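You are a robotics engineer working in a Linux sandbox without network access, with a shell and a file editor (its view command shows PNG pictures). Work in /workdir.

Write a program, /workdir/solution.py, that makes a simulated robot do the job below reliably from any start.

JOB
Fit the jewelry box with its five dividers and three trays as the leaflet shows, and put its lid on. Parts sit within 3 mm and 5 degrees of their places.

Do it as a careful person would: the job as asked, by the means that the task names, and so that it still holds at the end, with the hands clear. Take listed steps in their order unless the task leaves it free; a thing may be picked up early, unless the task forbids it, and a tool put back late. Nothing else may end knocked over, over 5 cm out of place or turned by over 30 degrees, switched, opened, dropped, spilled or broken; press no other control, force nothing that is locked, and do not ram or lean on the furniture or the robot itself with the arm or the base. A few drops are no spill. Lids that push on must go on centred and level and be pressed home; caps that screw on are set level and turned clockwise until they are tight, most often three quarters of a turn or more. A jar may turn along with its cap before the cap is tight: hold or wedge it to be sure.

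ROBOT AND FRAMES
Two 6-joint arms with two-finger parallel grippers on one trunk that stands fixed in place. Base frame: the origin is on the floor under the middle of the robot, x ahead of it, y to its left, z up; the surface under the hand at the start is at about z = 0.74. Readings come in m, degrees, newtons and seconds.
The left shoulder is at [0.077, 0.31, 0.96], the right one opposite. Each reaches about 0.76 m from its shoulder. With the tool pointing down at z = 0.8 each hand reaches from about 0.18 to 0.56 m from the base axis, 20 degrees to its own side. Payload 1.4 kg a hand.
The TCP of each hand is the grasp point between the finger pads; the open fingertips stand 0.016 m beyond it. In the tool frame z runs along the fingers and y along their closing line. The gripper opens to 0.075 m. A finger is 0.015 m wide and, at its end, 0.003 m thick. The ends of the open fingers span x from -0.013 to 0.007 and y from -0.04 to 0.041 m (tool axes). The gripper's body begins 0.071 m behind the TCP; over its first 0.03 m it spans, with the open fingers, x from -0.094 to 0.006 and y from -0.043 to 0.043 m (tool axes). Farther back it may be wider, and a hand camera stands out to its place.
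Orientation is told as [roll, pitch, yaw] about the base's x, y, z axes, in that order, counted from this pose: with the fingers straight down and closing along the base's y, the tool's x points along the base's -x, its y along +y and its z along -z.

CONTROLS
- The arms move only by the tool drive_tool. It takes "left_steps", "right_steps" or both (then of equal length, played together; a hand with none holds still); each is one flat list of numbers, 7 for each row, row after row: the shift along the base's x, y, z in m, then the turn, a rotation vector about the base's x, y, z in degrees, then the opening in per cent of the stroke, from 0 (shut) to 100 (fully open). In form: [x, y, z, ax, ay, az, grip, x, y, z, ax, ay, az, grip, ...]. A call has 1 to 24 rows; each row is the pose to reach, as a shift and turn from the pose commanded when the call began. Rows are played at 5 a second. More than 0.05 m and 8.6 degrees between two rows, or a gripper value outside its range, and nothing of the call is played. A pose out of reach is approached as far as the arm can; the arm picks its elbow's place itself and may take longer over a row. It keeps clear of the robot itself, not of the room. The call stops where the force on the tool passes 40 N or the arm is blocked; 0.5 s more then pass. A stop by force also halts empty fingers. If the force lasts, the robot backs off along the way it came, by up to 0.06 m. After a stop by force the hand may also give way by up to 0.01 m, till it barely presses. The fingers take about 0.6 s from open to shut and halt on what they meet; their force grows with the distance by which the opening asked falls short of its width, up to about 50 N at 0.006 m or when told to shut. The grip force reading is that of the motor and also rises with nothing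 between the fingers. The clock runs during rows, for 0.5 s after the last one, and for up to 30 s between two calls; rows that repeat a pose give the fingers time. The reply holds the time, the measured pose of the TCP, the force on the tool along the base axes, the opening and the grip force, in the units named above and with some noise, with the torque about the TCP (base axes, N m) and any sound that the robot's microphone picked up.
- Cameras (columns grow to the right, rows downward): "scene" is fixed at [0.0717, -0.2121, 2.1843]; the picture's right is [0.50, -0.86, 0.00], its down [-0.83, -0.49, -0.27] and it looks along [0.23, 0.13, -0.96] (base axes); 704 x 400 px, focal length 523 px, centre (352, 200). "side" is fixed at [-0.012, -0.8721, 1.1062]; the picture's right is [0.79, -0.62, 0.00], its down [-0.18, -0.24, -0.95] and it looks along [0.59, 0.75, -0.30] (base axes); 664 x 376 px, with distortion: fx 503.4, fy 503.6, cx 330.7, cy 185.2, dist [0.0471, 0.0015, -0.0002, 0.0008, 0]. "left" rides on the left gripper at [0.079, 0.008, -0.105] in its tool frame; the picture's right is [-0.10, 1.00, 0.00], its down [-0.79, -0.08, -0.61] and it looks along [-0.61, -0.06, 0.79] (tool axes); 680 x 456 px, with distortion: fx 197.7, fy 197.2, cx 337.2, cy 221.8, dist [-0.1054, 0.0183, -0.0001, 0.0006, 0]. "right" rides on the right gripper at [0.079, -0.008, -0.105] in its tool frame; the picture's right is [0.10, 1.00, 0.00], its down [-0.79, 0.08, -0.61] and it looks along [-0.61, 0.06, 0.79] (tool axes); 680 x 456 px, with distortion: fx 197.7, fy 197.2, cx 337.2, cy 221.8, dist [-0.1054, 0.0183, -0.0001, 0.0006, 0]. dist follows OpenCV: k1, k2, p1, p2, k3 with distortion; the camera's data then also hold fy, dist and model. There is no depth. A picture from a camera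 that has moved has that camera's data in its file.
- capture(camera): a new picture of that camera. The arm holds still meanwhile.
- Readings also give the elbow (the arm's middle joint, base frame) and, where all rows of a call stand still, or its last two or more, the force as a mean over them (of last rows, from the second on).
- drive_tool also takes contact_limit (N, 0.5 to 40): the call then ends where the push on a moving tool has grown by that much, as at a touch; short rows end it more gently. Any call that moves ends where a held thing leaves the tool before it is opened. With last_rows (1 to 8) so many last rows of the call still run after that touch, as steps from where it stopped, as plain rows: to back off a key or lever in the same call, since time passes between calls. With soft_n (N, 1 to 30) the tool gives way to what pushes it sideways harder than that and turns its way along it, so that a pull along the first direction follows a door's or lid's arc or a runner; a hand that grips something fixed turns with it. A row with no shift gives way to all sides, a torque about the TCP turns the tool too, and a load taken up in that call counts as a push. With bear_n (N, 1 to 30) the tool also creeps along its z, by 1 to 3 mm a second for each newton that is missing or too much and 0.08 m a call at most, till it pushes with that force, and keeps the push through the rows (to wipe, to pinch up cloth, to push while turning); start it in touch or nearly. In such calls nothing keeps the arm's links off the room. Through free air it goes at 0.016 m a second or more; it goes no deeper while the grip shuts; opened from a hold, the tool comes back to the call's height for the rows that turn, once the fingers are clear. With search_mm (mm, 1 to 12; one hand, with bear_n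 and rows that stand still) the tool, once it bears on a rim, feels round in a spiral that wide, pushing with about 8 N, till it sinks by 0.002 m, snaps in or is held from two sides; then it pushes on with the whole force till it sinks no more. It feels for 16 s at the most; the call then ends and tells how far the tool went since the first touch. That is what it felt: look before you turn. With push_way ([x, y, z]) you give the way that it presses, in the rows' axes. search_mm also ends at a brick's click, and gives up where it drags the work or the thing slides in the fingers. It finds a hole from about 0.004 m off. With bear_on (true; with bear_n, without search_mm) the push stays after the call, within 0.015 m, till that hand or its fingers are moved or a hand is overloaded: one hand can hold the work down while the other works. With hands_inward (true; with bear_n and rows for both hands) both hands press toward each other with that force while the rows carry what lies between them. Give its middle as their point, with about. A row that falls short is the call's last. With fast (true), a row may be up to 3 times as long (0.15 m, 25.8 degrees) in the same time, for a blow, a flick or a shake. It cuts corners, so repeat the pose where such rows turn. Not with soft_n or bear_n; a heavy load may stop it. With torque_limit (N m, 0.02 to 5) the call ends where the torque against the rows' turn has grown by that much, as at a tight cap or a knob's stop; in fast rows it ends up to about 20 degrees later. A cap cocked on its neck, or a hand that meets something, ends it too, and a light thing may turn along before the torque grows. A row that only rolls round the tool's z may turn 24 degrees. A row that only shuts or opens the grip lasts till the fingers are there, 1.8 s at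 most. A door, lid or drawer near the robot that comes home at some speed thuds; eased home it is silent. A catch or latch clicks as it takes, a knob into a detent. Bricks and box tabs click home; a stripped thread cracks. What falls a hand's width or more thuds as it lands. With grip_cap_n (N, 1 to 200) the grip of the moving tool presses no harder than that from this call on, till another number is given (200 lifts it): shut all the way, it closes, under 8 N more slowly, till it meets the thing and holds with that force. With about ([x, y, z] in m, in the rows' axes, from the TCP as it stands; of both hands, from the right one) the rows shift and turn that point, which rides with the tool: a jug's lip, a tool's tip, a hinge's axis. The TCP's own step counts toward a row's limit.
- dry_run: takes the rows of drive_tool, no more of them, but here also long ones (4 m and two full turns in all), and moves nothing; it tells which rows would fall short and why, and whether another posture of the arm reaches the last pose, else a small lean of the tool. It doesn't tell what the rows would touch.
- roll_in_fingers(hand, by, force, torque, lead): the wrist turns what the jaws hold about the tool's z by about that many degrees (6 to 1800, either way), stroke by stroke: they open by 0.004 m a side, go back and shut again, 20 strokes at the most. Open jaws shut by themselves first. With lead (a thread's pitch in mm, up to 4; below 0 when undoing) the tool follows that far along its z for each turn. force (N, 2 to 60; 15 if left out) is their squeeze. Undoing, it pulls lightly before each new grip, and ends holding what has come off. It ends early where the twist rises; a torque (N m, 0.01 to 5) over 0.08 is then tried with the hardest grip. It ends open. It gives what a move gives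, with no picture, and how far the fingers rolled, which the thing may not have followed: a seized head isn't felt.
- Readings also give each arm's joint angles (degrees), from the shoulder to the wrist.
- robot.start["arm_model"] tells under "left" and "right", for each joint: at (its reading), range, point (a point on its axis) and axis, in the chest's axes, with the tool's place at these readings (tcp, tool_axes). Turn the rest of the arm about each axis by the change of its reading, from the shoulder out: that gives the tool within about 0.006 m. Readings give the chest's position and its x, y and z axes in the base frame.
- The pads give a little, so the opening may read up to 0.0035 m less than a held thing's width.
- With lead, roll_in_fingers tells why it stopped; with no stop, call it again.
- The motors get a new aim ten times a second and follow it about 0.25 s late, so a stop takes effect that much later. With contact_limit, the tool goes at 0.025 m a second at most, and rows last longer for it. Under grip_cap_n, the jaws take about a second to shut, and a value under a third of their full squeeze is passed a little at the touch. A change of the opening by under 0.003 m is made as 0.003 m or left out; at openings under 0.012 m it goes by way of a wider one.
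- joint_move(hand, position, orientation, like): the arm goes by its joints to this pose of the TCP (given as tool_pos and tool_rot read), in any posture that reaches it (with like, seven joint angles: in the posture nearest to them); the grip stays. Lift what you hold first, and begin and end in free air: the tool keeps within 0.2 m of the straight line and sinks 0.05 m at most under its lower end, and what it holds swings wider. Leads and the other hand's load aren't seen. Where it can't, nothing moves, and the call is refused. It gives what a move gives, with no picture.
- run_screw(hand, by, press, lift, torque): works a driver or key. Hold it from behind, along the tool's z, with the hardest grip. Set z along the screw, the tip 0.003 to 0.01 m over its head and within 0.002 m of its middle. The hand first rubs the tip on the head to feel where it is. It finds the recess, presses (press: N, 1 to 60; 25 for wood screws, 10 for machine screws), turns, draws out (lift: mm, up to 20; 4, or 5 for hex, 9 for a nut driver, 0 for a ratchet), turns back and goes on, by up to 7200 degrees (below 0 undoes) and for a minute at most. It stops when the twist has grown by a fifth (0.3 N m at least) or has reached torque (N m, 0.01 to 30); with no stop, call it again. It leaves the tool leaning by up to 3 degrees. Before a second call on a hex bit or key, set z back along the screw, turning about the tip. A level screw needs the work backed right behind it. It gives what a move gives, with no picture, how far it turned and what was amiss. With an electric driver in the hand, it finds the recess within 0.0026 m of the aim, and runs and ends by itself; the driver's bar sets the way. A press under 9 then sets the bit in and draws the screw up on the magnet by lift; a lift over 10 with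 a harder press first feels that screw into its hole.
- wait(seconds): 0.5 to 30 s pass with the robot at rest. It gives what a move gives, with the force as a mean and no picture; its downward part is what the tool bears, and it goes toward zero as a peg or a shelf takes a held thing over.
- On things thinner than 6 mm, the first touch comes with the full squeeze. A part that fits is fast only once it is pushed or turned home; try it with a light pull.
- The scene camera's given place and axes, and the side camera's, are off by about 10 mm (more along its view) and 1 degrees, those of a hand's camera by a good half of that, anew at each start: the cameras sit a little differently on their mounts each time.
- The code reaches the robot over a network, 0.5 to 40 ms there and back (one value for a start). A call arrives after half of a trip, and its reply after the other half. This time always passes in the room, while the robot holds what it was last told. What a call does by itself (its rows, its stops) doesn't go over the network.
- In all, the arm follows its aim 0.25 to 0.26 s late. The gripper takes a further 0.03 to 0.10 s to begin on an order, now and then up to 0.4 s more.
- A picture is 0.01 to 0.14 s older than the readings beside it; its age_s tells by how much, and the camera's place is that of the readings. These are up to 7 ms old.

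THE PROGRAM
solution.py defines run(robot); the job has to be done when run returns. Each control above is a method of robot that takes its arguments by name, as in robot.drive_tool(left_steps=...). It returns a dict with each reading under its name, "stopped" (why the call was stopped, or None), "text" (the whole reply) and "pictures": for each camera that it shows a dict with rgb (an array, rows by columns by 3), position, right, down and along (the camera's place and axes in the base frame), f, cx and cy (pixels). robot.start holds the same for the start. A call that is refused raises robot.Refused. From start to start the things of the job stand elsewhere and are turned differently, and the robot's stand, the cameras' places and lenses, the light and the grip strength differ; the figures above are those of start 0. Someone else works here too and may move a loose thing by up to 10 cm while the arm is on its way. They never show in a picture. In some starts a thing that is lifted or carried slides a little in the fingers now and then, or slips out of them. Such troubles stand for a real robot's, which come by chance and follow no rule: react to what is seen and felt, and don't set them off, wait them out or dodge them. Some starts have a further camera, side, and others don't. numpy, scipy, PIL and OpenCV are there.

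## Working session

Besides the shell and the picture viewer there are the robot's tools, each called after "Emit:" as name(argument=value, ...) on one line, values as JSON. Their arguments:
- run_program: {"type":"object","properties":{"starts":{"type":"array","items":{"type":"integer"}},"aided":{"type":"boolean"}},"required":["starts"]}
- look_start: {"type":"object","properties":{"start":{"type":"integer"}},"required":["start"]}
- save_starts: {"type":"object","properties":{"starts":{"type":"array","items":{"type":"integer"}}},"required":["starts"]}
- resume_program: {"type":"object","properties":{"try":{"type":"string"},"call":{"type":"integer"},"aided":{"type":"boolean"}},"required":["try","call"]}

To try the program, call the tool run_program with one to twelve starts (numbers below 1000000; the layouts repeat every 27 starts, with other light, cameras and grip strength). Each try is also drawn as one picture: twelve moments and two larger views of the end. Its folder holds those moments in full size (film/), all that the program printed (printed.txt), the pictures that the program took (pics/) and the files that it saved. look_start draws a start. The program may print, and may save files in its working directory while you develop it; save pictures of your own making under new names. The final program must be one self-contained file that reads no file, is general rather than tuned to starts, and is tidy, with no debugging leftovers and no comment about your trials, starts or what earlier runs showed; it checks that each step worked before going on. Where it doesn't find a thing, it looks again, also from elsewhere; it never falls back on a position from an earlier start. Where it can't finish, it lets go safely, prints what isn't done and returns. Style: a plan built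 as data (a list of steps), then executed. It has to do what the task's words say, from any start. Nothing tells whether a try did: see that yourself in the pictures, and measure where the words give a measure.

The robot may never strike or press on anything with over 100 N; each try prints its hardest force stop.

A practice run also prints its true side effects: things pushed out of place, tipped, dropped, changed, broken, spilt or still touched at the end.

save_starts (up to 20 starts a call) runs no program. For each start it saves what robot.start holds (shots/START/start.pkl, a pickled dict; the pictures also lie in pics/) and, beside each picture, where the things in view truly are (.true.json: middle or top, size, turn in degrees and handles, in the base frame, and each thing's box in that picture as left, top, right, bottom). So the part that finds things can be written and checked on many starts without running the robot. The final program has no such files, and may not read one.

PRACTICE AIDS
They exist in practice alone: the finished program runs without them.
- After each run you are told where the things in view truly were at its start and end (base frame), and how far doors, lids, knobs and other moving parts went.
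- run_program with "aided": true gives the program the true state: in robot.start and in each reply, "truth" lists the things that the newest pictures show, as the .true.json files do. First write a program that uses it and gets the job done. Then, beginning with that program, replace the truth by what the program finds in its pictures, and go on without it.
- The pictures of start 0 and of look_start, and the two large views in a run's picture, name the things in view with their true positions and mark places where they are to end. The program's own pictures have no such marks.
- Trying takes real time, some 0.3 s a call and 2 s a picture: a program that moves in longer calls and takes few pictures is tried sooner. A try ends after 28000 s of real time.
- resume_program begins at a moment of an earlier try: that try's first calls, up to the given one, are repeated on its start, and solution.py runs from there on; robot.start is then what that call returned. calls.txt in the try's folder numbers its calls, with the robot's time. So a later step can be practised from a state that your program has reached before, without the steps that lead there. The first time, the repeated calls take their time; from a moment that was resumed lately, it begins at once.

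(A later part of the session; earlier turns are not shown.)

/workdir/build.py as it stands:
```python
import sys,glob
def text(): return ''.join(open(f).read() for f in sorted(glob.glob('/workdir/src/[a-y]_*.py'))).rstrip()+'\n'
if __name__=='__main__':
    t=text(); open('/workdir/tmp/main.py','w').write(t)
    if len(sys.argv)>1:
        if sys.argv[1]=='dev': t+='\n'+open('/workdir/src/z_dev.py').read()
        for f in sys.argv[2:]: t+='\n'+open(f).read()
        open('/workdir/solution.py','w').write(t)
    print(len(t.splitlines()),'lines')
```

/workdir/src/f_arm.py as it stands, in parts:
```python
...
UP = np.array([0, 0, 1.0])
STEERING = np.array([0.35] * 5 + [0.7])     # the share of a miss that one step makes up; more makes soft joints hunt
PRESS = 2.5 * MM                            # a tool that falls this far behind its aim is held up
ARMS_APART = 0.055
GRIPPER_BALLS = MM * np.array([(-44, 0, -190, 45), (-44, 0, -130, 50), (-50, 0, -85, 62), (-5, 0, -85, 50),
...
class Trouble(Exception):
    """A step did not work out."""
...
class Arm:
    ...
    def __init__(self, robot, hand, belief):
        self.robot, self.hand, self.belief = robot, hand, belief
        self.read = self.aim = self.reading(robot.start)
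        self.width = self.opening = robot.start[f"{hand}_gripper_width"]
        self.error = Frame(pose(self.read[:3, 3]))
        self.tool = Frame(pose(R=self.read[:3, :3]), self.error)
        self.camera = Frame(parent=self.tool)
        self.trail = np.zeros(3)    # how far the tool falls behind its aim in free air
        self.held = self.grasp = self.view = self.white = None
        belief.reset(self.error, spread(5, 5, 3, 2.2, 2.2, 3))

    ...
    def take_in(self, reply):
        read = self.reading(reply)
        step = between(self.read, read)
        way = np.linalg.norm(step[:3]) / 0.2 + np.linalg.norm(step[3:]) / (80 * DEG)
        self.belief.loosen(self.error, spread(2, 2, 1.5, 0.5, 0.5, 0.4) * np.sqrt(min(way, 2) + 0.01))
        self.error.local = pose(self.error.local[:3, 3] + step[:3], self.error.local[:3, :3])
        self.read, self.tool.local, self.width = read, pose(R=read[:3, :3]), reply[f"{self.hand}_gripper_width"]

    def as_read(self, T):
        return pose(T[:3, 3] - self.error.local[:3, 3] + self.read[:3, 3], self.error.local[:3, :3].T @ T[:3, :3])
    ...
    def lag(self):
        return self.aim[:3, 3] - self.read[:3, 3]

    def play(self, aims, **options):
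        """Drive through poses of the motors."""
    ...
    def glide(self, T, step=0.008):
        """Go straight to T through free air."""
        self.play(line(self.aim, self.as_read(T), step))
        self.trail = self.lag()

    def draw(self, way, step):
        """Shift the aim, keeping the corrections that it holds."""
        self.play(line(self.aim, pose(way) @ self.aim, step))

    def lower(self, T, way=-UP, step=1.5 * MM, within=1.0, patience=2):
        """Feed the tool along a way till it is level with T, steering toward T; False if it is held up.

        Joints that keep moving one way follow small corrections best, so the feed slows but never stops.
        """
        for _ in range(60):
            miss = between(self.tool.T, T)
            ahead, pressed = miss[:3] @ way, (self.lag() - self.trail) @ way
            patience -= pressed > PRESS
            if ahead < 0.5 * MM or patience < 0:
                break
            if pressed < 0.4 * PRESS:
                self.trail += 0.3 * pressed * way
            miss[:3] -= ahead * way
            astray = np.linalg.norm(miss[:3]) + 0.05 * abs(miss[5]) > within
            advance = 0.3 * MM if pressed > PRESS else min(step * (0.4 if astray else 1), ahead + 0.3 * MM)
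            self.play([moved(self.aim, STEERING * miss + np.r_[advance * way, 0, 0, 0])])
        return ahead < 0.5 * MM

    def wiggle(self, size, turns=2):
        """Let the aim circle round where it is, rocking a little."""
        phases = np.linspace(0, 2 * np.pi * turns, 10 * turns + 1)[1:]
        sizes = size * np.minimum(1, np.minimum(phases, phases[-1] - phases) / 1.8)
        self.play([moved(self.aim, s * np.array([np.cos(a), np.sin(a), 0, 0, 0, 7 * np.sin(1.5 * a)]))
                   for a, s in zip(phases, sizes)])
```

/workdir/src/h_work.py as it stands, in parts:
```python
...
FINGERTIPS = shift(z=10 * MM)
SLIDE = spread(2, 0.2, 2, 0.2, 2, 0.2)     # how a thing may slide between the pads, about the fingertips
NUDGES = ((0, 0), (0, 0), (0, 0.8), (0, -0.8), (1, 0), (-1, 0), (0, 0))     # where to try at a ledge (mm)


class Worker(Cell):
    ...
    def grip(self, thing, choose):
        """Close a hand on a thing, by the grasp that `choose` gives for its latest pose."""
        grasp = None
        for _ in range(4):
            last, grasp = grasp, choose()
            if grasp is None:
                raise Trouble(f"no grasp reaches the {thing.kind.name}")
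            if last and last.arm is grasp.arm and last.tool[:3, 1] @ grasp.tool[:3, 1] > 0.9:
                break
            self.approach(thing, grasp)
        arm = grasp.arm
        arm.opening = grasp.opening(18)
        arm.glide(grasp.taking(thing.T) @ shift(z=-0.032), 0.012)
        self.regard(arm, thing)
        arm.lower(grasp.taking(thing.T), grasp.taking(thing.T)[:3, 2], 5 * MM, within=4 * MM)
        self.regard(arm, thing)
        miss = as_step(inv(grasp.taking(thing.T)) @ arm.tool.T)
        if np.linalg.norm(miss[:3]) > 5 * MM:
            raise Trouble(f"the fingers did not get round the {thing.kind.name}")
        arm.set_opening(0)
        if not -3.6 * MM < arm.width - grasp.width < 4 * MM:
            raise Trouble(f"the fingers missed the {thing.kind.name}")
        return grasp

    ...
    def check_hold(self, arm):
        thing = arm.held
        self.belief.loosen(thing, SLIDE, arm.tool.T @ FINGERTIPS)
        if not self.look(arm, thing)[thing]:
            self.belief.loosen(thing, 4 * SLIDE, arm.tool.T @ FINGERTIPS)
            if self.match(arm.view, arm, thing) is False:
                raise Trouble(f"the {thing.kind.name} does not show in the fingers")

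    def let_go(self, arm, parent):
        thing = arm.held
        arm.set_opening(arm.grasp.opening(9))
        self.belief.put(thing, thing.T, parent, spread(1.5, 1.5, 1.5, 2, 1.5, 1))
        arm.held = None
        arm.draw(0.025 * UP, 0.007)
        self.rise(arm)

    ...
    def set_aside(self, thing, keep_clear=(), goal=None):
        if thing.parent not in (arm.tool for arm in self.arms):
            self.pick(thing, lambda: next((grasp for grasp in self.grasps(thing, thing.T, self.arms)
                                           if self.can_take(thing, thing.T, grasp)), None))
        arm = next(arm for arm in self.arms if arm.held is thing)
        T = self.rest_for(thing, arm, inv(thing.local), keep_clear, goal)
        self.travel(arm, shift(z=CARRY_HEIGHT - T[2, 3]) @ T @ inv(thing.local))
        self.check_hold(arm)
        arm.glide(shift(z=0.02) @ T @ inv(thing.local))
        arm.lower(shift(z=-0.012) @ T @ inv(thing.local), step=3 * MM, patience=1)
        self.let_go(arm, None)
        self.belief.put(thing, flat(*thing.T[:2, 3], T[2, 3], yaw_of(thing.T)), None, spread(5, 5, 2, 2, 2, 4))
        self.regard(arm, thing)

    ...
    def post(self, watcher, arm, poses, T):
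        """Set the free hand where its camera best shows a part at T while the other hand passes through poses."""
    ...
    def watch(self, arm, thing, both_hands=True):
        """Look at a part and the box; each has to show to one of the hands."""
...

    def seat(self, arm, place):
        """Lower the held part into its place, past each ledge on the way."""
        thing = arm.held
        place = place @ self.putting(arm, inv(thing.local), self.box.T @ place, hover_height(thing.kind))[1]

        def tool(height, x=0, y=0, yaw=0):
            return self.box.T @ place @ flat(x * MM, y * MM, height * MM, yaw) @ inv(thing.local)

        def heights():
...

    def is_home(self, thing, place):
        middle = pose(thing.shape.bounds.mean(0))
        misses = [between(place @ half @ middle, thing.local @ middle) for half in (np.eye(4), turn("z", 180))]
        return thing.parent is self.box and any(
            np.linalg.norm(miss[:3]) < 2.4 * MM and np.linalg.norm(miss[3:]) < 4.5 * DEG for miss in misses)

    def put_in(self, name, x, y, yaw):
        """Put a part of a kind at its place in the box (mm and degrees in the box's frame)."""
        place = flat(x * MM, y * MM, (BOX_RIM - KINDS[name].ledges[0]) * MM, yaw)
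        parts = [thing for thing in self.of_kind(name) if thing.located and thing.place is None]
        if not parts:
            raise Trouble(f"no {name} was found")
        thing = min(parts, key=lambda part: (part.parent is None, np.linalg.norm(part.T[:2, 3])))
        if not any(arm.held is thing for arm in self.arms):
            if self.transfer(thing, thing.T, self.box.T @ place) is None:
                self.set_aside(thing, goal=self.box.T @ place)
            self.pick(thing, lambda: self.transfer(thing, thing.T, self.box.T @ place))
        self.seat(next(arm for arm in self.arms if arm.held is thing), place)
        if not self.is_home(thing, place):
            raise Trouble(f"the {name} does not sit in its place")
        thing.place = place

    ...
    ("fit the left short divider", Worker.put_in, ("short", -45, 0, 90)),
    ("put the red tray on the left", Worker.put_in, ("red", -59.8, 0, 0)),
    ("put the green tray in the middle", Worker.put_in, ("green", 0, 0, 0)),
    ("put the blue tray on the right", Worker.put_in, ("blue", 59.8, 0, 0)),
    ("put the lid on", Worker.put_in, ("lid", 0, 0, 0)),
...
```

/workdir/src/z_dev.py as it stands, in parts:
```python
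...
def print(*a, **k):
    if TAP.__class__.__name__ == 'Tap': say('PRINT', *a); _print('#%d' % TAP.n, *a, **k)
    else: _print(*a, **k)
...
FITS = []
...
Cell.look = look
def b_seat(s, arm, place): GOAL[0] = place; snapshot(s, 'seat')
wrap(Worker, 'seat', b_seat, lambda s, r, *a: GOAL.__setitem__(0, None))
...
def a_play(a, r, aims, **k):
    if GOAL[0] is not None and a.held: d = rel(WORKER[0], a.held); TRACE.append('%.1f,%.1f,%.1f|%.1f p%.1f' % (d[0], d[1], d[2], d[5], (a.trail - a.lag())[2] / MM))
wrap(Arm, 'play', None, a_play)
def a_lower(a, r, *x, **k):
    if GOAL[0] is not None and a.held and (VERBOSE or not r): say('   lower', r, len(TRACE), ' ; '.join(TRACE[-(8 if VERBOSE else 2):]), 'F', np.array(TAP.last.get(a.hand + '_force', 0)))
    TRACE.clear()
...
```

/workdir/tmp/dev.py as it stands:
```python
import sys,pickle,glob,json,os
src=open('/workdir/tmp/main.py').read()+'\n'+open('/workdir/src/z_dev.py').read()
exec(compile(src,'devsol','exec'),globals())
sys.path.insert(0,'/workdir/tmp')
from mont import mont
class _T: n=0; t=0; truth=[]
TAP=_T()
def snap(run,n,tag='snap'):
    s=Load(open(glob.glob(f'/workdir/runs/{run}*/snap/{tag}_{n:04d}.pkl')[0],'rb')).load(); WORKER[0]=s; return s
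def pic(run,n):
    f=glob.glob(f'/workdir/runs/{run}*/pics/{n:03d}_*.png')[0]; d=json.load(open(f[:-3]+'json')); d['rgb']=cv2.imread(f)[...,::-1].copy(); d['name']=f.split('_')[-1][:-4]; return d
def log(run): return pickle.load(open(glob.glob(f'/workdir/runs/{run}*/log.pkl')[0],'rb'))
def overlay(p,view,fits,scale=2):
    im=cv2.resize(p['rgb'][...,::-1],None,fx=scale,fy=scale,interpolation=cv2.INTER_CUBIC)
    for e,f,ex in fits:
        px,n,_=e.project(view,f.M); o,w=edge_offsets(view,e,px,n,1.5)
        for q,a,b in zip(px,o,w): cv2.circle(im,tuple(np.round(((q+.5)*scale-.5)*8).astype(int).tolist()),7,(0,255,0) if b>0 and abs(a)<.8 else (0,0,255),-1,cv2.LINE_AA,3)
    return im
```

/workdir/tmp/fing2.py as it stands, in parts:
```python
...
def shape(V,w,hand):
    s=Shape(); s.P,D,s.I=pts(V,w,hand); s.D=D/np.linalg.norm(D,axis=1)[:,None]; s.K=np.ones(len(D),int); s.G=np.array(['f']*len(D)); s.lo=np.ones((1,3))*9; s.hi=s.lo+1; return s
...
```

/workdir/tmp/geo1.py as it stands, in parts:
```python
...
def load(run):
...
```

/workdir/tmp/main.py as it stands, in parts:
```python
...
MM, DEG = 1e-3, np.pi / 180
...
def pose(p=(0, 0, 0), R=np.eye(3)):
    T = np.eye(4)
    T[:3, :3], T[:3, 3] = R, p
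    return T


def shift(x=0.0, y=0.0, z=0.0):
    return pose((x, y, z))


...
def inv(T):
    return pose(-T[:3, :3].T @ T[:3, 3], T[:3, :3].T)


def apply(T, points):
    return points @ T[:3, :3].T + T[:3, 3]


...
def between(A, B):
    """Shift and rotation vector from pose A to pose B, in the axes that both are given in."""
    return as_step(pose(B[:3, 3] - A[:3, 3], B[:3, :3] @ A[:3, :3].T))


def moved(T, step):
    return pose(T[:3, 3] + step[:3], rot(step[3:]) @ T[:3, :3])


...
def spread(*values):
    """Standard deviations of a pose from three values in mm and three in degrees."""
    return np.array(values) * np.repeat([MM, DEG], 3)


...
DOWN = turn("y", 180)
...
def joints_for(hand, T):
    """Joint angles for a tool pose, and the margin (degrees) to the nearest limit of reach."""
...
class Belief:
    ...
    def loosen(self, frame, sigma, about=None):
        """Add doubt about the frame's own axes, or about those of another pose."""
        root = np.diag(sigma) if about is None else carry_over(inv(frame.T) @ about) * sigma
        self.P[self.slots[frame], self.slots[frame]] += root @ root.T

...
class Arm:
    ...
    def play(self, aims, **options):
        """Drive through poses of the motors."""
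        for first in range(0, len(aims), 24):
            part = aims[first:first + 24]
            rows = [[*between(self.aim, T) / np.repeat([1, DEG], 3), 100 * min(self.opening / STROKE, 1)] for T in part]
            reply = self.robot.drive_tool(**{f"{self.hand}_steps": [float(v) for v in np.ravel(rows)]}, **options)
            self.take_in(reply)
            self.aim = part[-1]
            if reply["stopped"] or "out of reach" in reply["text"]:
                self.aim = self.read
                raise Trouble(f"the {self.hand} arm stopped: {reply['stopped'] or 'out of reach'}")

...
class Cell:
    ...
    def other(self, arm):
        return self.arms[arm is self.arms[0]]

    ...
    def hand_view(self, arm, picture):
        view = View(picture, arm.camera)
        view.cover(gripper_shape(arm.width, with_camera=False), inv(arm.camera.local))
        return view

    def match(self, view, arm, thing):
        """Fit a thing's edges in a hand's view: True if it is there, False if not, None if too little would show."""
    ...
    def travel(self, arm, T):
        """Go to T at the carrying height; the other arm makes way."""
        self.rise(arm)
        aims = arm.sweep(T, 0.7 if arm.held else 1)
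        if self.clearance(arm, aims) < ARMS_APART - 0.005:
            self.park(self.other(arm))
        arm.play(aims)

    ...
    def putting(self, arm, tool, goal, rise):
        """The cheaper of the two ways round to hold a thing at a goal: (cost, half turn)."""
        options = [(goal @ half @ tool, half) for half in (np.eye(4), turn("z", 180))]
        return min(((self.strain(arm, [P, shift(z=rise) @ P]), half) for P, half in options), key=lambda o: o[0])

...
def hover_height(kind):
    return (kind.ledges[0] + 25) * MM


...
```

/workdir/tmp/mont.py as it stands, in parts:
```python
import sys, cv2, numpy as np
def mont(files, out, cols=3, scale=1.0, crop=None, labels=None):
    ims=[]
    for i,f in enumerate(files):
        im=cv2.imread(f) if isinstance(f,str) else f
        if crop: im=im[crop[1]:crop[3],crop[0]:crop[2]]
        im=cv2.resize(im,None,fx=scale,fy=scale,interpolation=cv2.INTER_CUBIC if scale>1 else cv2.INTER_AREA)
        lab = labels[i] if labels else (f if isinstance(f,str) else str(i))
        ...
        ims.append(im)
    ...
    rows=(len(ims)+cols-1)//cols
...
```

```bash
cd /workdir; python - <<'E'
import re
p='src/f_arm.py'; s=open(p).read()
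s=s.replace('''PRESS = 2.5 * MM                            # a tool that falls this far behind its aim is held up
''','')
s=s.replace('''        self.trail = np.zeros(3)    # how far the tool falls behind its aim in free air
''','''        self.forces = [np.zeros(3)]     # the readings of force since the last glide through free air
''')
s=s.replace('''self.read, self.tool.local, self.width = read, pose(R=read[:3, :3]), reply[f"{self.hand}_gripper_width"]
''','''self.read, self.tool.local, self.width = read, pose(R=read[:3, :3]), reply[f"{self.hand}_gripper_width"]
        self.forces.append(np.array(reply[f"{self.hand}_force"]))
''')
s=s.replace('''        self.trail = self.lag()
''','''        del self.forces[:-1]
''')
a=s.index('    def lower('); b=s.index('    def wiggle(')
s=s[:a]+'''    def push(self, way):
        """How hard the tool pushes along a way, beyond what it read in free air."""
        return (np.median(self.forces[:5], axis=0) - self.forces[-1]) @ way

    def lower(self, T, way=-UP, step=1.5 * MM, limit=3.0):
        """Feed the tool along a way till it is level with T, steering toward T; False if it is held up first.

        Joints that keep moving one way follow small corrections best, so the feed is steady.
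        """
        for _ in range(60):
            miss = between(self.tool.T, T)
            ahead = miss[:3] @ way
            if ahead < 0.5 * MM or self.push(way) > limit:
                break
            miss[:3] -= ahead * way
            self.play([moved(self.aim, STEERING * miss + np.r_[min(step, max(ahead, 1.5 * MM)) * way, 0, 0, 0])])
        return ahead < 0.5 * MM

'''+s[b:]
open(p,'w').write(s)

p='src/h_work.py'; s=open(p).read()
s=s.replace("5 * MM, within=4 * MM)","4 * MM, limit=4)")
s=s.replace("step=3 * MM, patience=1)","step=2 * MM)")
s=s.replace('''NUDGES = ((0, 0), (0, 0), (0, 0.8), (0, -0.8), (1, 0), (-1, 0), (0, 0))     # where to try at a ledge (mm)
''','''NUDGES = ((0, 0), (0, 0), (0, 0), (0, 0.8), (0, -0.8), (1, 0), (-1, 0), (0, 0))     # where to try at the rim (mm)
''')
a=s.index('    def seat('); b=s.index('    def is_home(')
s=s[:a]+'''    def seat(self, arm, place, drift):
        """Lower the held part into its place; `drift` tells how far off it keeps along the box at each ledge."""
        thing = arm.held
        place = place @ self.putting(arm, inv(thing.local), self.box.T @ place, hover_height(thing.kind))[1]
        rim, hover = thing.kind.ledges[0], hover_height(thing.kind) / MM

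        def tool(height, aside=0, nudge=(0, 0)):
            return self.box.T @ shift(aside * MM, 0, height * MM) @ place @ shift(*np.multiply(nudge, MM)) @ inv(thing.local)

        def is_below(height):
            self.belief.loosen(thing, SLIDE / 3, arm.tool.T @ FINGERTIPS)
            self.belief.loosen(self.box, spread(0.7, 0.7, 0, 0, 0, 0.3))
            self.watch(arm, thing)
            return apply(inv(self.box.T @ place) @ thing.T, thing.shape.corners[::2])[:, 2].max() < height * MM

        self.travel(arm, tool(hover))
        self.check_hold(arm)
        self.post(self.other(arm), arm, [tool(hover), tool(rim), tool(0)], tool(rim) @ thing.local)
        self.watch(arm, thing)
        for nudge in NUDGES:
            arm.glide(tool(rim + 17, drift[0], nudge), 0.003)
            for height in (9, 4):
                arm.lower(tool(rim + height, drift[0], nudge))
                self.watch(arm, thing)
            arm.lower(tool(rim - 3.5, drift[0], nudge), limit=2.5)
            if is_below(rim - 1):
                break
            arm.draw(25 * MM * UP, 0.008)
        else:
            raise Trouble(f"the {thing.kind.name} does not pass the rim")
        for attempt in range(8):
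            for ledge in thing.kind.ledges[1:]:
                arm.lower(tool(ledge + 6, drift[1]), step=4 * MM, limit=5)
                arm.lower(tool(ledge - 3, drift[1]), limit=4)
            arm.lower(tool(4), step=4 * MM, limit=5)
            arm.lower(tool(-4), limit=4)
            if is_below(2.2):
                break
            if attempt % 2:
                arm.draw(8 * MM * UP, 0.004)
            arm.wiggle(2 * MM)
        else:
            raise Trouble(f"the {thing.kind.name} does not go down")
        self.let_go(arm, self.box)
        self.watch(arm, thing)

'''+s[b:]
s=s.replace("def put_in(self, name, x, y, yaw):","def put_in(self, name, x, y, yaw, drift=(0, 0)):")
s=s.replace("if arm.held is thing), place)","if arm.held is thing), place, drift)")
s=s.replace('("red", -59.8, 0, 0))','("red", -59.8, 0, 0, (4, 0)))').replace('("green", 0, 0, 0))','("green", 0, 0, 0, (4, 4)))').replace('("blue", 59.8, 0, 0))','("blue", 59.8, 0, 0, (-3, 0.5)))')
open(p,'w').write(s)

p='src/z_dev.py'; s=open(p).read()
s=s.replace("def b_seat(s, arm, place):","def b_seat(s, arm, place, *a):")
s=s.replace("'%.1f,%.1f,%.1f|%.1f p%.1f' % (d[0], d[1], d[2], d[5], (a.trail - a.lag())[2] / MM)","'%.1f,%.1f,%.1f|%.1f f%.1f' % (d[0], d[1], d[2], d[5], a.push(-UP))")
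s=s.replace("TRACE[-(8 if VERBOSE else 2):]","TRACE[-(5 if VERBOSE else 2):]")
open(p,'w').write(s)
E
python build.py dev
```

```text
1561 lines
```

Emit:
run_program(starts=[0], aided=true)

```text
start 0: the program ran to its end; ended at 412 s after 414 calls; force stops 0; side effects: jewelry cross is still touched; picture: runs/015_start0/film.png
truly, at the start (base frame, m): jewelry box middle [0.486, -0.009, 0.771], turned -102.0 degrees; long divider middle [0.557, 0.311, 0.763], turned -97.0 degrees; long divider middle [0.604, 0.306, 0.763], turned -97.0 degrees; short divider middle [0.414, 0.328, 0.763], turned -97.0 degrees; short divider middle [0.461, 0.322, 0.763], turned -97.0 degrees; short divider middle [0.509, 0.317, 0.763], turned -97.0 degrees; red-lined tray middle [0.432, -0.477, 0.756], turned -172.0 degrees; green-lined tray middle [0.54, -0.197, 0.758], turned -105.0 degrees; blue-lined tray middle [0.392, -0.286, 0.758], turned -50.0 degrees; jewelry box lid middle [0.648, -0.368, 0.766], turned 12.0 degrees; tray board middle [0.52, -0.313, 0.744], turned -87.0 degrees; divider board middle [0.533, 0.314, 0.749], turned -97.0 degrees
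truly, at the end (base frame, m): jewelry box middle [0.436, 0.017, 0.771], turned -88.0 degrees; long divider middle [0.457, 0.018, 0.762], turned 92.0 degrees; long divider middle [0.416, 0.017, 0.762], turned -88.0 degrees; short divider middle [0.254, 0.484, 0.957], turned -159.0 degrees; short divider middle [0.461, 0.322, 0.763], turned -97.0 degrees; short divider middle [0.509, 0.317, 0.763], turned -97.0 degrees; red-lined tray middle [0.432, -0.477, 0.756], turned -172.0 degrees; green-lined tray middle [0.54, -0.197, 0.758], turned -105.0 degrees; blue-lined tray middle [0.392, -0.286, 0.758], turned -50.0 degrees; jewelry box lid middle [0.648, -0.368, 0.766], turned 12.0 degrees; tray board middle [0.52, -0.313, 0.744], turned -87.0 degrees; divider board middle [0.533, 0.314, 0.749], turned -97.0 degrees
#282 fit the right short divider: the short does not sit in its place
#356 fit the right short divider: the short does not show where it should
#411 fit the right short divider: the short does not show where it should
#414 not done: fit the right short divider; fit the middle short divider; fit the left short divider; put the red tray on the left; put the green tray in the middle; put the blue tray on the right; put the lid on
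#414 end t=412 real=484
```

```bash
cd /workdir; sed -n '14,125p' runs/015_start0/say.txt | cut -c1-230
```

```text
#31 approach long left pitch 0 roll 0 w 5.6 cost 0.0 [542.2 302.4 749. ] 84
#34 look L long:0.94/132/s7 long:0.95/134/s9 short:0.89/204/s8 short:0.95/211/s1 short:0.94/115/s1
#36 look L long:0.98/128/s1 long:1.00/153/s0 short:0.91/192/s0 short:0.87/184/s0 short:0.96/161/s0
#47 look L long:0.86/152/s1 long:1.00/151/s1 short:0.92/203/s1 short:0.89/200/s0 short:0.90/132/s0
#48 gripped w 5.6 miss [-1.   0.5  2.   0.5 -0.  -0.1] err [-3.   2.4 -2.7 -0.8  1.3  0.8]
#51 look L long:1.00/52/s0
#51 hold [ 1.1 -0.1 -1.8 -0.5  0.1 -0.4] w 5.6
#54 look L long:0.96/117/s0
#54 hold [ 1.4 -0.1 -1.8 -0.6  0.8 -0.3] w 5.6
#56 look L long:0.97/117/s0 box:0.89/328/s2 rel [ 0.5  0.9 80.  -0.1  1.5 -0.2]
#57 look R box:0.97/389/s2 long:0.94/113/s0 rel [ 0.7  0.9 80.3 -0.   0.9 -0.1]
#63    lower True 7 -0.8,-0.9,66.9|-0.2 f-0.2 ; -0.1,-0.0,65.4|-0.2 f0.0 ; -0.8,-0.1,63.8|-0.1 f0.2 ; -0.6,0.2,63.7|0.0 f0.0 ; 0.4,0.1,62.9|0.0 f-0.9 F [-0.7  1.2 -1.2]
#64 look L long:0.97/119/s0 box:0.90/317/s4 rel [ 2.  -0.6 63.   0.2 -0.   0.1]
#65 look R box:0.97/389/s1 long:0.94/112/s1 rel [ 2.1 -0.5 63.2  0.2 -0.1  0.1]
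#69    lower True 4 0.7,-1.2,59.6|0.2 f0.6 ; 0.9,-0.5,58.5|0.2 f0.0 ; 2.3,2.3,60.2|0.4 f0.0 ; -1.0,-2.3,55.0|0.2 f0.2 F [ 3.1 -3.1 -0.1]
#70 look L long:0.97/119/s0 box:0.89/311/s1 rel [-0.6 -2.7 54.6 -0.4  0.1  0.3]
#71 look R box:0.97/390/s1 long:0.92/118/s1 rel [-0.5 -2.5 54.6 -0.5  0.1  0.3]
#75    lower False 4 0.2,-0.6,55.0|0.3 f0.0 ; 0.2,0.1,54.6|-0.3 f0.5 ; 1.3,0.5,54.5|-0.4 f0.1 ; 0.7,-0.2,52.4|-0.4 f3.5 F [1.2 0.1 3.2]
#76 look L long:0.97/119/s0 box:0.89/311/s2 rel [ 0.9 -0.2 52.7 -0.2 -0.1 -0.4]
#77 look R box:0.96/389/s1 long:0.93/118/s1 rel [ 0.9 -0.2 53.2 -0.1 -0.3 -0.4]
#85    lower True 8 1.6,0.2,69.6|-0.3 f0.3 ; 0.7,-0.6,67.7|-0.1 f0.2 ; 0.6,-0.3,66.6|0.0 f0.7 ; 0.2,0.4,65.1|0.0 f0.8 ; 0.2,0.1,63.5|0.0 f0.6 F [ 1.  -0.2  0.4]
#86 look L long:0.97/119/s0 box:0.90/317/s0 rel [ 0.7  0.1 63.6 -0.1 -0.1 -0. ]
#87 look R box:0.97/389/s1 long:0.93/102/s0 rel [ 0.7  0.1 63.6 -0.2 -0.2 -0. ]
#90    lower True 3 0.7,0.4,63.1|0.1 f0.7 ; -0.0,-1.0,58.9|-0.0 f0.5 ; -0.7,-0.5,56.9|0.1 f0.7 F [ 1.6 -0.3  0.5]
#91 look L long:0.98/119/s0 box:0.89/311/s2 rel [-1.2  0.  56.7  0.1  0.4  0.1]
#92 look R box:0.97/389/s1 long:0.94/131/s0 rel [-1.2  0.  56.6  0.1  0.3  0.1]
#94    lower False 2 -0.3,0.5,56.1|0.1 f-0.7 ; -1.9,-0.0,53.6|0.2 f3.1 F [ 2.  -3.8  2.9]
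#95 look L long:0.98/117/s0 box:0.91/308/s0 rel [-1.9 -0.3 53.3 -0.   0.4  0.2]
#96 look R box:0.96/389/s1 long:0.93/120/s0 rel [-2.1 -0.3 53.1 -0.   0.5  0.2]
#103    lower True 7 -1.7,-0.8,68.8|0.2 f-0.2 ; -0.1,-1.2,68.0|0.0 f-0.8 ; 1.2,0.9,67.7|0.1 f-0.2 ; 0.0,-0.8,64.6|0.1 f0.4 ; -1.6,-1.0,61.1|0.0 f-0.2 F [ 3.3 -1.7 -0.8]
#104 look L long:0.97/116/s0 box:0.90/309/s0 rel [-1.8 -1.3 60.8 -0.4  0.5  0. ]
#105 look R box:0.97/392/s2 long:0.94/117/s1 rel [-1.7 -1.2 60.7 -0.4  0.4  0. ]
#107    lower True 2 -1.2,-0.4,58.7|-0.2 f-0.1 ; -0.7,-0.3,58.5|-0.2 f0.9 F [0.3 0.  0.3]
#108 look L long:0.98/117/s0 box:0.90/310/s0 rel [-0.8 -0.2 58.5 -0.2  0.1 -0.2]
#109 look R box:0.97/390/s1 long:0.97/120/s0 rel [-0.8 -0.2 58.5 -0.2  0.1 -0.2]
#115    lower True 6 -0.2,0.4,55.7|-0.2 f0.1 ; -0.3,-0.1,53.1|-0.3 f0.2 ; 2.4,2.1,55.0|-0.2 f-0.2 ; 0.1,0.4,52.1|-0.1 f1.0 ; -0.5,0.2,49.9|-0.1 f0.2 F [ 2.1 -1.7 -0.4]
#116 look L long:0.98/118/s0 box:0.90/308/s0 rel [-0.3  0.2 50.1  0.1  0.  -0.1]
#117 look R box:0.96/408/s1 long:0.95/133/s0 rel [-0.3  0.3 50.3  0.1 -0.1 -0.1]
#130    lower True 13 0.4,-0.2,17.5|0.1 f1.4 ; 0.1,-0.1,15.1|0.1 f0.6 ; -0.1,0.0,11.6|0.2 f1.9 ; 0.3,-0.1,6.4|0.1 f0.6 ; 0.1,-0.1,4.5|0.1 f2.4 F [0.5 0.  1.8]
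#134    lower False 4 0.2,-0.7,-0.3|0.0 f2.8 ; -0.0,-0.5,-0.8|0.0 f1.2 ; -0.4,-0.5,-1.1|0.0 f3.1 ; -0.4,-0.2,-1.4|0.1 f5.0 F [-2.5  2.1  4.4]
#135 look L long:0.92/79/s0 box:0.94/206/s2 rel [ 0.   0.2 -0.4  0.1  0.1  0.2]
#136 look R box:0.95/388/s2 long:0.96/25/s1 rel [ 0.1  0.2 -0.4  0.1 -0.1  0.1]
#140 look L box:0.90/317/s2 long:0.92/120/s3 rel [ 0.9  0.4 -0.9  0.7 -0.6  0.1]
#141 look R box:0.94/434/s2 long:0.94/71/s0 rel [ 0.7  0.6 -0.6  0.9 -0.4  0.1]
#141 truth [('long ', 0.7, 20.0, 22.0, 0)]
#141 ==== put_in ('long', 0, -20.5, 0) t=157 real=191
#141 approach long left pitch 0 roll -3 w 5.6 cost 0.2 [600.4 307.6 749. ] 82
#143 look L long:0.98/129/s7 short:0.96/207/s0 short:0.93/184/s0
#145 look L long:0.98/129/s2 short:0.96/223/s1 short:0.99/165/s1
#156 look L long:0.80/187/s0 short:0.91/185/s1 short:0.99/159/s0
#157 gripped w 5.6 miss [-0.8 -0.7  3.3  0.  -0.1 -0.1] err [-6.3  4.2 -4.6  0.2  2.1  0.7]
#160 look L long:0.98/85/s1
#160 hold [ 0.9 -0.2 -2.8 -0.4  1.3 -0.3] w 5.6
#162 look L long:0.99/116/s0
#162 hold [ 1.2 -0.2 -3.4 -0.6  1.8 -0.2] w 5.6
#163 look L long:0.97/120/s0 box:0.85/322/s1 rel [ 0.9  1.3 77.2  0.   1.3 -1. ]
#164 look R box:0.87/444/s6 long:0.97/125/s2 rel [ 1.3  1.6 78.2 -0.2  0.  -0.9]
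#172    lower True 9 1.2,-0.4,66.7|0.1 f1.8 ; 0.4,-0.0,65.4|0.2 f1.1 ; 1.0,0.2,65.0|0.2 f1.1 ; 0.0,0.5,64.1|0.3 f0.4 ; -0.3,-0.6,62.1|0.2 f1.4 F [ 0.9 -0.7  1. ]
#173 look L long:1.00/118/s0 box:0.88/321/s2 rel [ 0.2 -0.8 62.8  0.1 -0.1  0.1]
#174 look R box:0.89/444/s6 long:0.98/86/s1 rel [ 0.4 -0.8 62.8  0.1 -0.3  0.2]
#178    lower True 4 0.2,-0.1,61.4|0.2 f0.2 ; 1.5,1.4,59.2|-0.0 f0.1 ; 0.7,1.6,58.7|-0.0 f0.9 ; -0.7,-0.0,57.3|-0.1 f1.4 F [0.7 0.  1. ]
#179 look L long:0.97/117/s0 box:0.87/314/s1 rel [-0.4 -0.4 57.6 -0.   0.1 -0.2]
#180 look R box:0.91/442/s5 long:0.96/93/s1 rel [-0.4 -0.5 57.5  0.   0.  -0.2]
#185    lower True 5 -0.7,-1.0,56.2|-0.2 f0.2 ; 0.4,0.2,54.5|-0.1 f0.1 ; 0.1,0.7,54.1|0.0 f1.5 ; -0.5,0.0,51.3|-0.1 f0.8 ; -0.3,-0.3,50.5|-0.1 f1.6 F [-0.7  0.6  1.2]
#186 look L long:0.97/117/s0 box:0.89/302/s1 rel [-0.1 -0.1 50.9  0.1  0.2 -0.2]
#187 look R box:0.92/443/s4 long:0.94/97/s0 rel [-0.1 -0.  50.9  0.1 -0.  -0.2]
#200    lower True 13 0.2,0.2,15.2|0.1 f0.5 ; -0.0,0.2,12.0|0.1 f0.7 ; 0.3,0.0,7.1|0.0 f1.5 ; -0.0,-0.0,4.7|0.0 f0.5 ; -0.5,-0.5,0.5|0.0 f0.4 F [ 1.  -1.5  0. ]
#203    lower False 3 -0.3,-0.7,-0.3|0.0 f0.1 ; -0.2,-0.8,-0.7|0.0 f3.3 ; -0.8,-0.5,-0.8|0.0 f5.1 F [-2.6  3.7  4.7]
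#204 look L long:0.90/79/s0 box:0.85/198/s1 rel [-0.2 -0.4 -0.5  0.2  0.1 -0. ]
#205 look R box:0.94/360/s2 long:- rel [-0.2 -0.4 -0.5  0.2  0.1  0. ]
#209 look L box:0.85/314/s4 long:0.90/121/s2 rel [ 0.5 -0.2 -1.2  0.6 -0.5  0. ]
#210 look R box:0.92/417/s2 long:0.97/133/s1 rel [ 0.4  0.  -0.7  0.6 -0.3 -0.1]
#210 truth [('long ', 0.7, 20.0, 22.0, 0), ('long ', 0.3, -21.0, 22.0, 0)]
#210 ==== put_in ('short', 45, 0, 90) t=212 real=254
#210 approach short left pitch 5 roll 0 w 5.6 cost 0.1 [411.4 333.8 749. ] 82
#213 look L short:1.00/71/s2 short:0.95/155/s4 short:0.95/200/s4
#215 look L short:1.00/71/s1 short:0.93/160/s2 short:0.98/164/s5
#225 look L short:0.86/92/s2 short:0.94/140/s1 short:0.99/163/s2
#226 gripped w 5.2 miss [-0.2  0.2  0.7  0.4 -0.1  0. ] err [-0.5  3.8 -0.9 -0.8  2.4  0.6]
#229 look L short:1.00/30/s1
#229 hold [-0.2 -0.3 -1.  -0.6  0.2 -0.7] w 5.2
#232 look L short:0.83/66/s0
#232 hold [-0.1 -0.1 -1.8 -0.4  0.2 -0.7] w 5.2
#233 look L short:0.85/65/s0 box:0.93/492/s4 rel [ 5.3 -1.2 81.1  1.7 -0.   0.2]
#234 look R box:X0.46/140/s0 short:X0.36/50/s12 rel [ 5.3 -1.2 81.1  1.7 -0.   0.2]
#242    lower True 9 -0.7,-0.5,67.7|0.1 f0.7 ; -1.7,-1.1,66.2|-0.0 f0.9 ; -1.3,-0.5,64.6|-0.1 f0.1 ; -0.7,-0.1,64.2|-0.1 f-0.2 ; -0.6,-1.3,59.9|-0.2 f-0.2 F [ 3.1 -1.2 -0.2]
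#243 look L short:0.93/55/s0 box:0.92/461/s1 rel [ 0.1 -1.5 59.5 -0.1  0.3 -0.2]
#244 look R box:X0.50/140/s0 short:X0.36/46/s0 rel [ 0.1 -1.5 59.5 -0.1  0.3 -0.2]
#245    lower True 1 0.3,0.3,57.8|-0.1 f-0.2 F [ 1.1 -1.4 -0.2]
#246 look L short:0.89/66/s0 box:0.90/459/s4 rel [ 0.8 -0.2 58.   0.1  0.1 -0.1]
#247 look R box:X0.48/140/s0 short:X0.34/44/s4 rel [ 0.8 -0.2 58.   0.1  0.1 -0.1]
#253    lower True 6 0.3,-0.6,55.3|0.0 f0.3 ; -0.2,-0.5,54.7|0.1 f1.2 ; -0.2,-0.5,54.2|0.1 f0.4 ; -0.6,-0.3,54.0|0.1 f2.0 ; -0.1,-0.5,47.8|0.0 f-0.5 F [ 3.3 -2.1 -0.5]
#254 look L short:0.89/55/s0 box:0.91/447/s1 rel [ 0.1 -0.7 47.4  0.   0.   0. ]
#255 look R box:X0.48/141/s0 short:0.73/37/s8 rel [ 0.1 -0.6 48.   0.4 -0.   0. ]
#260    lower True 5 -0.3,-0.5,46.3|0.0 f-1.1 ; -0.3,0.1,43.6|0.1 f-0.4 ; -0.0,-0.1,41.8|0.0 f1.5 ; -0.7,-0.0,37.4|0.0 f2.0 ; -0.1,-0.5,33.1|-0.1 f1.7 F [-0.5  1.1  1.7]
#266    lower True 6 -0.2,-0.2,29.8|-0.1 f1.0 ; -0.3,-0.5,28.5|-0.1 f1.8 ; -0.6,0.2,26.9|0.0 f1.3 ; -0.3,-0.2,25.7|-0.1 f0.7 ; -0.4,-0.5,24.0|-0.1 f0.9 F [-1.4  0.4  0.9]
#268    lower True 2 -0.6,-0.3,21.0|-0.1 f1.0 ; -0.7,0.1,14.9|0.0 f-1.1 F [ 0.5 -1.2 -1.1]
#270    lower True 2 0.5,-0.6,11.6|-0.1 f-0.8 ; -0.3,0.4,10.6|0.0 f-0.3 F [ 1.7 -1.7 -0.3]
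#274    lower True 4 -0.2,-0.0,9.2|0.0 f-0.3 ; -0.3,-0.2,6.6|0.0 f0.8 ; -0.1,-0.4,4.6|0.0 f1.5 ; 0.7,-0.6,1.4|-0.2 f1.5 F [-5.   3.1  1.5]
#275    lower False 1 -0.1,-0.2,1.0|-0.1 f4.8 F [ 1.1 -0.9  4.8]
#276 look L short:0.88/34/s0 box:0.93/387/s1 rel [ 0.4  0.2  1.4 -0.2  0.2  0. ]
#277 look R box:X0.20/136/s0 short:- rel [ 0.4  0.2  1.4 -0.2  0.2  0. ]
#281 look L box:0.92/458/s2 short:1.00/57/s1 rel [ 1.3  3.7  0.2  0.4 -1.4 -0.1]
#282 look R box:X0.38/137/s14 short:- rel [ 1.3  3.7  0.2  0.4 -1.4 -0.1]
#282 PRINT fit the right short divider: the short does not sit in its place
#285 survey box(422,28,-89) board(528,316,83) board(507,-309,93) short(457,325,83) short(505,318,83) red(420,-475,6) green(530,-195,74) blue(383,-282,129) lid(633,-368,12)
#285 ==== put_in ('short', 45, 0, 90) t=285 real=337
#285 approach short left pitch 20 roll 0 w 5.6 cost 1.8 [427.  -18.7 748.2] 1
#288 look L short:0.91/90/s5 box:0.91/471/s2
#290 look L short:1.00/64/s0 box:0.89/460/s0
#301 look L short:1.00/58/s0 box:0.87/342/s0
#302 gripped w 5.6 miss [-0.1  0.6  1.7  0.1  0.1  0.1] err [-4.8  5.7 -6.2  0.7  1.3  1.2]
```

```bash
cd /workdir; cat > tmp/t_j.py <<'E'
exec(open('tmp/dev.py').read())
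run=sys.argv[1]; L=log(run); hand=sys.argv[2]
np.set_printoptions(precision=2,suppress=True,linewidth=200)
a,b=int(sys.argv[3]),int(sys.argv[4])
def rd(r): return pose(r[f'{hand}_tool_pos'],Rotation.from_euler('xyz',r[f'{hand}_tool_rot'],degrees=True).as_matrix()@DOWN[:3,:3])
st=pickle.load(open(f"shots/{run.split('start')[1]}/start.pkl",'rb')) if False else None
aim=None;prev=None
for i,(n,k,r) in enumerate(L,1):
    if n!='drive_tool' or f'{hand}_steps' not in k: continue
    rows=np.reshape(k[f'{hand}_steps'],(-1,7))
    if aim is None:
        s=snap(run,int(sorted(glob.glob(f'runs/{run}*/snap/snap_*'))[0][-8:-4])); aim=[x for x in s.arms if x.hand==hand][0].aim
    aim=moved(aim,rows[-1,:6]*np.repeat([1,DEG],3))
    qa=joints_for(hand,aim)[0]; q=joints_for(hand,rd(r))[0]
    if a<=i<=b: print(i,len(rows),'dqa',qa-prev[0],'dq',q-prev[1],'lag',qa-q,'F',r[f'{hand}_force'])
    prev=qa,q
E
python tmp/t_j.py 015 left 58 75; echo;  python tmp/t_j.py 015 left 99 115; ls runs/015_start0/pics | sed -n '1,200p' | tr '\n' ' ' | cut -c1-900
```

```text
58 3 dqa [-0.4  -0.09  2.21 -3.1  -0.95  0.59] dq [-0.06 -1.1   4.91 -3.51 -0.12 -0.37] lag [ -6.31 -19.58  42.15 -31.44  -7.36  14.27] F [3.4, -2.8, -0.3]
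59 1 dqa [-0.06  0.04  0.31 -0.67 -0.2   0.25] dq [-0.11 -0.13  0.4  -0.66 -0.46  0.1 ] lag [ -6.26 -19.41  42.05 -31.46  -7.09  14.42] F [3.2, -2.6, -0.6]
60 1 dqa [-0.02  0.07  0.27 -0.52 -0.04  0.12] dq [-0.01 -0.03  0.38 -0.63 -0.03  0.  ] lag [ -6.27 -19.31  41.94 -31.35  -7.11  14.54] F [3.2, -3.1, -0.4]
61 1 dqa [-0.02  0.08  0.25 -0.41 -0.02  0.11] dq [-0.06 -0.41  1.14 -0.87 -0.01  0.04] lag [ -6.22 -18.82  41.05 -30.89  -7.12  14.6 ] F [3.4, -3.1, -0.1]
62 1 dqa [ 0.01  0.15  0.11 -0.3  -0.02  0.06] dq [-0.01 -0.07  0.15 -0.22 -0.01  0.09] lag [ -6.2  -18.6   41.01 -30.97  -7.13  14.57] F [2.3, -2.1, -0.3]
63 1 dqa [ 0.02  0.17  0.07 -0.22 -0.03 -0.01] dq [ 0.12  0.08  0.03 -0.19  0.07  0.12] lag [ -6.3  -18.5   41.05 -31.    -7.23  14.43] F [-0.7, 1.2, -1.2]
66 1 dqa [-0.09  0.16  0.09 -0.16 -0.05 -0.19] dq [-0.09 -0.05  0.93 -0.66 -0.05  0.  ] lag [ -6.3  -18.29  40.21 -30.51  -7.23  14.23] F [2.5, -2.8, 0.3]
67 1 dqa [-0.05  0.18  0.06 -0.22 -0.05 -0.22] dq [-0.03  0.03  0.19 -0.36 -0.01 -0.03] lag [ -6.33 -18.14  40.08 -30.38  -7.26  14.04] F [2.4, -2.3, -0.3]
68 1 dqa [-0.04  0.18  0.06 -0.17 -0.04 -0.21] dq [-0.2   0.05 -0.56 -0.1  -0.28 -0.07] lag [ -6.17 -18.01  40.7  -30.45  -7.02  13.9 ] F [0.5, 0.2, -0.3]
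69 1 dqa [ 0.03  0.15  0.1   0.02  0.08 -0.25] dq [ 0.08 -0.11  1.51 -0.33  0.03 -0.05] lag [ -6.23 -17.75  39.29 -30.1   -6.98  13.7 ] F [3.1, -3.1, -0.1]
72 1 dqa [-0.01  0.18  0.06 -0.36  0.03 -0.24] dq [-0.07  0.08 -0.28 -0.16  0.03 -0.06] lag [ -6.17 -17.65  39.63 -30.3   -6.98  13.51] F [-2.0, 1.5, -0.3]
73 1 dqa [ 0.02  0.16  0.09 -0.25  0.04 -0.23] dq [-0.04 -0.15  0.36 -0.34 -0.04 -0.63] lag [ -6.11 -17.34  39.37 -30.22  -6.9   13.92] F [1.8, -1.4, 0.2]
74 1 dqa [ 0.04  0.16  0.1  -0.27  0.13  0.2 ] dq [ 0.09 -0.01  0.04 -0.24  0.05  0.  ] lag [ -6.16 -17.17  39.43 -30.25  -6.82  14.12] F [-2.9, 2.3, -0.2]
75 1 dqa [ 0.    0.16  0.09 -0.19  0.13  0.23] dq [ 0.01  0.22  0.08 -0.02  0.03  0.  ] lag [ -6.17 -17.23  39.44 -30.41  -6.72  14.35] F [1.2, 0.1, 3.2]

99 1 dqa [-0.05  0.18  0.07 -0.29 -0.16 -0.09] dq [-0.2   0.08  0.18 -0.15 -0.35 -0.1 ] lag [ -6.15 -18.53  40.8  -30.6   -7.04  13.77] F [1.2, -1.1, -0.6]
100 1 dqa [ 0.04  0.15  0.11 -0.36 -0.05 -0.1 ] dq [ 0.17 -0.01  0.19 -0.32 -0.02 -0.03] lag [ -6.28 -18.36  40.72 -30.65  -7.07  13.7 ] F [-0.5, -0.1, -1.4]
101 1 dqa [-0.03  0.16  0.09 -0.32 -0.02 -0.03] dq [-0.03  0.37 -0.67 -0.07  0.04  0.08] lag [ -6.28 -18.58  41.48 -30.9   -7.13  13.58] F [-3.2, 3.2, -1.0]
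102 1 dqa [-0.03  0.1   0.19 -0.22 -0.04 -0.11] dq [ 0.02  0.14  0.48 -0.12 -0.02  0.01] lag [ -6.33 -18.62  41.2  -31.    -7.15  13.46] F [1.5, -2.1, -0.2]
103 1 dqa [-0.03  0.09  0.23 -0.41 -0.05 -0.1 ] dq [-0.11 -0.16  1.11 -0.81  0.01 -0.21] lag [ -6.25 -18.37  40.31 -30.6   -7.21  13.58] F [3.3, -1.7, -0.8]
106 1 dqa [ 0.02  0.08  0.24 -0.54 -0.04  0.02] dq [-0.02 -0.15  0.71 -0.84 -0.04 -0.21] lag [ -6.22 -18.14  39.84 -30.3   -7.21  13.8 ] F [3.2, -2.7, -0.7]
107 1 dqa [ 0.03  0.11  0.2  -0.44  0.01  0.16] dq [ 0.01  0.05 -0.07 -0.04 -0.08  0.01] lag [ -6.2  -18.09  40.11 -30.7   -7.12  13.95] F [0.3, 0.0, 0.3]
110 1 dqa [ 0.03  0.11  0.19 -0.41  0.03  0.17] dq [ 0.   -0.07  0.74 -0.81 -0.02  0.01] lag [ -6.17 -17.9   39.55 -30.3   -7.07  14.11] F [3.2, -2.5, -1.1]
111 1 dqa [ 0.03  0.14  0.13 -0.34  0.04  0.16] dq [ 0.   -0.01  0.03 -0.16 -0.02  0.01] lag [ -6.13 -17.75  39.66 -30.47  -7.01  14.27] F [0.3, 0.8, -0.5]
112 1 dqa [ 0.03  0.14  0.13 -0.28  0.05  0.16] dq [ 0.06 -0.2   0.98 -0.86  0.06 -0.04] lag [ -6.16 -17.41  38.8  -29.9   -7.02  14.46] F [3.1, -3.3, -0.4]
113 1 dqa [ 0.01  0.2   0.03 -0.22  0.04  0.21] dq [ 0.07  0.34 -1.12  0.27  0.02  0.19] lag [ -6.22 -17.55  39.94 -30.39  -7.01  14.48] F [-2.7, 2.7, -0.8]
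114 1 dqa [-0.03  0.14  0.13 -0.07  0.03  0.08] dq [-0.06 -0.18  1.04 -0.44  0.05  0.03] lag [ -6.2  -17.23  39.04 -30.02  -7.02  14.53] F [1.0, -1.0, 0.4]
115 1 dqa [-0.    0.19  0.04 -0.17 -0.01  0.06] dq [-0.05  0.03  0.45 -0.4  -0.06 -0.05] lag [ -6.15 -17.07  38.62 -29.79  -6.97  14.64] F [2.1, -1.7, -0.4]
000_left.json 000_left.png 000_right.json 000_right.png 000_scene.json 000_scene.png 000_side.json 000_side.png 004_scene.json 004_scene.png 007_left.json 007_left.png 011_right.json 011_right.png 017_left.json 017_left.png 019_left.json 019_left.png 032_left.json 032_left.png 039_left.json 039_left.png 043_left.json 043_left.png 045_left.json 045_left.png 058_left.json 058_left.png 063_left.json 063_left.png 067_left.json 067_left.png 071_left.json 071_left.png 072_right.json 072_right.png 080_left.json 080_left.png 081_right.json 081_right.png 086_left.json 086_left.png 087_right.json 087_right.png 093_left.json 093_left.png 094_right.json 094_right.png 104_left.json 104_left.png 105_right.json 105_right.png 109_left.json 109_left.png 110_right.json 110_right.png 114_left.json 114_left.png 115_right.json 115_right.png 124_left.json 124_left.png 125_right.json 125_right.png 128_left.jso
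```

```bash
cd /workdir; cat > tmp/t_v.py <<'E'
exec(open('tmp/dev.py').read())
# usage: run n[,n..] : replay the look with all things near the box
run=sys.argv[1]; ims=[]
for n in map(int,sys.argv[2].split(',')):
    s=snap(run,n); p=pic(run,n); arm=[a for a in s.arms if a.hand==p['name']][0]
    arm.view=s.hand_view(arm,p); FITS.clear()
    names=sys.argv[3].split(',') if len(sys.argv)>3 else None
    ts=[t for t in s.things if t.located and (t.kind.name in names if names else (t is s.box or t.parent is not None and t.parent is not s.box))]
    for t in ts: s.match(arm.view,arm,t)
    ims.append(overlay(p,arm.view,FITS,float(os.environ.get('S',1.5))))
cv2.imwrite('tmp/a.png',np.vstack(ims))
E
python tmp/t_v.py 015 233,234
```

```text
#0   rematch box:X0.13/140/s11
#0   rematch short:X0.00/49/s0Traceback (most recent call last):
  File "/workdir/tmp/t_v.py", line 5, in <module>
    s=snap(run,n); p=pic(run,n); arm=[a for a in s.arms if a.hand==p['name']][0]
                     ~~~^^^^^^^
  File "<string>", line 11, in pic
IndexError: list index out of range
```

```bash
cd /workdir; python - <<'E'
p='tmp/dev.py'; s=open(p).read()
s=s.replace("f=glob.glob(f'/workdir/runs/{run}*/pics/{n:03d}_*.png')[0];","k=sorted(int(x[-8:-4]) for x in glob.glob(f'/workdir/runs/{run}*/snap/snap_*')).index(n); f=sorted((x for x in glob.glob(f'/workdir/runs/{run}*/pics/*.png') if '/000_' not in x),key=lambda x:int(os.path.basename(x).split('_')[0]))[k];")
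open(p,'w').write(s)
E
python tmp/t_v.py 015 233,234
```

```text
#0   rematch box:0.93/492/s4
#0   rematch short:0.96/57/s0
#0   rematch box:X0.46/140/s0
#0   rematch short:X0.36/50/s12
```

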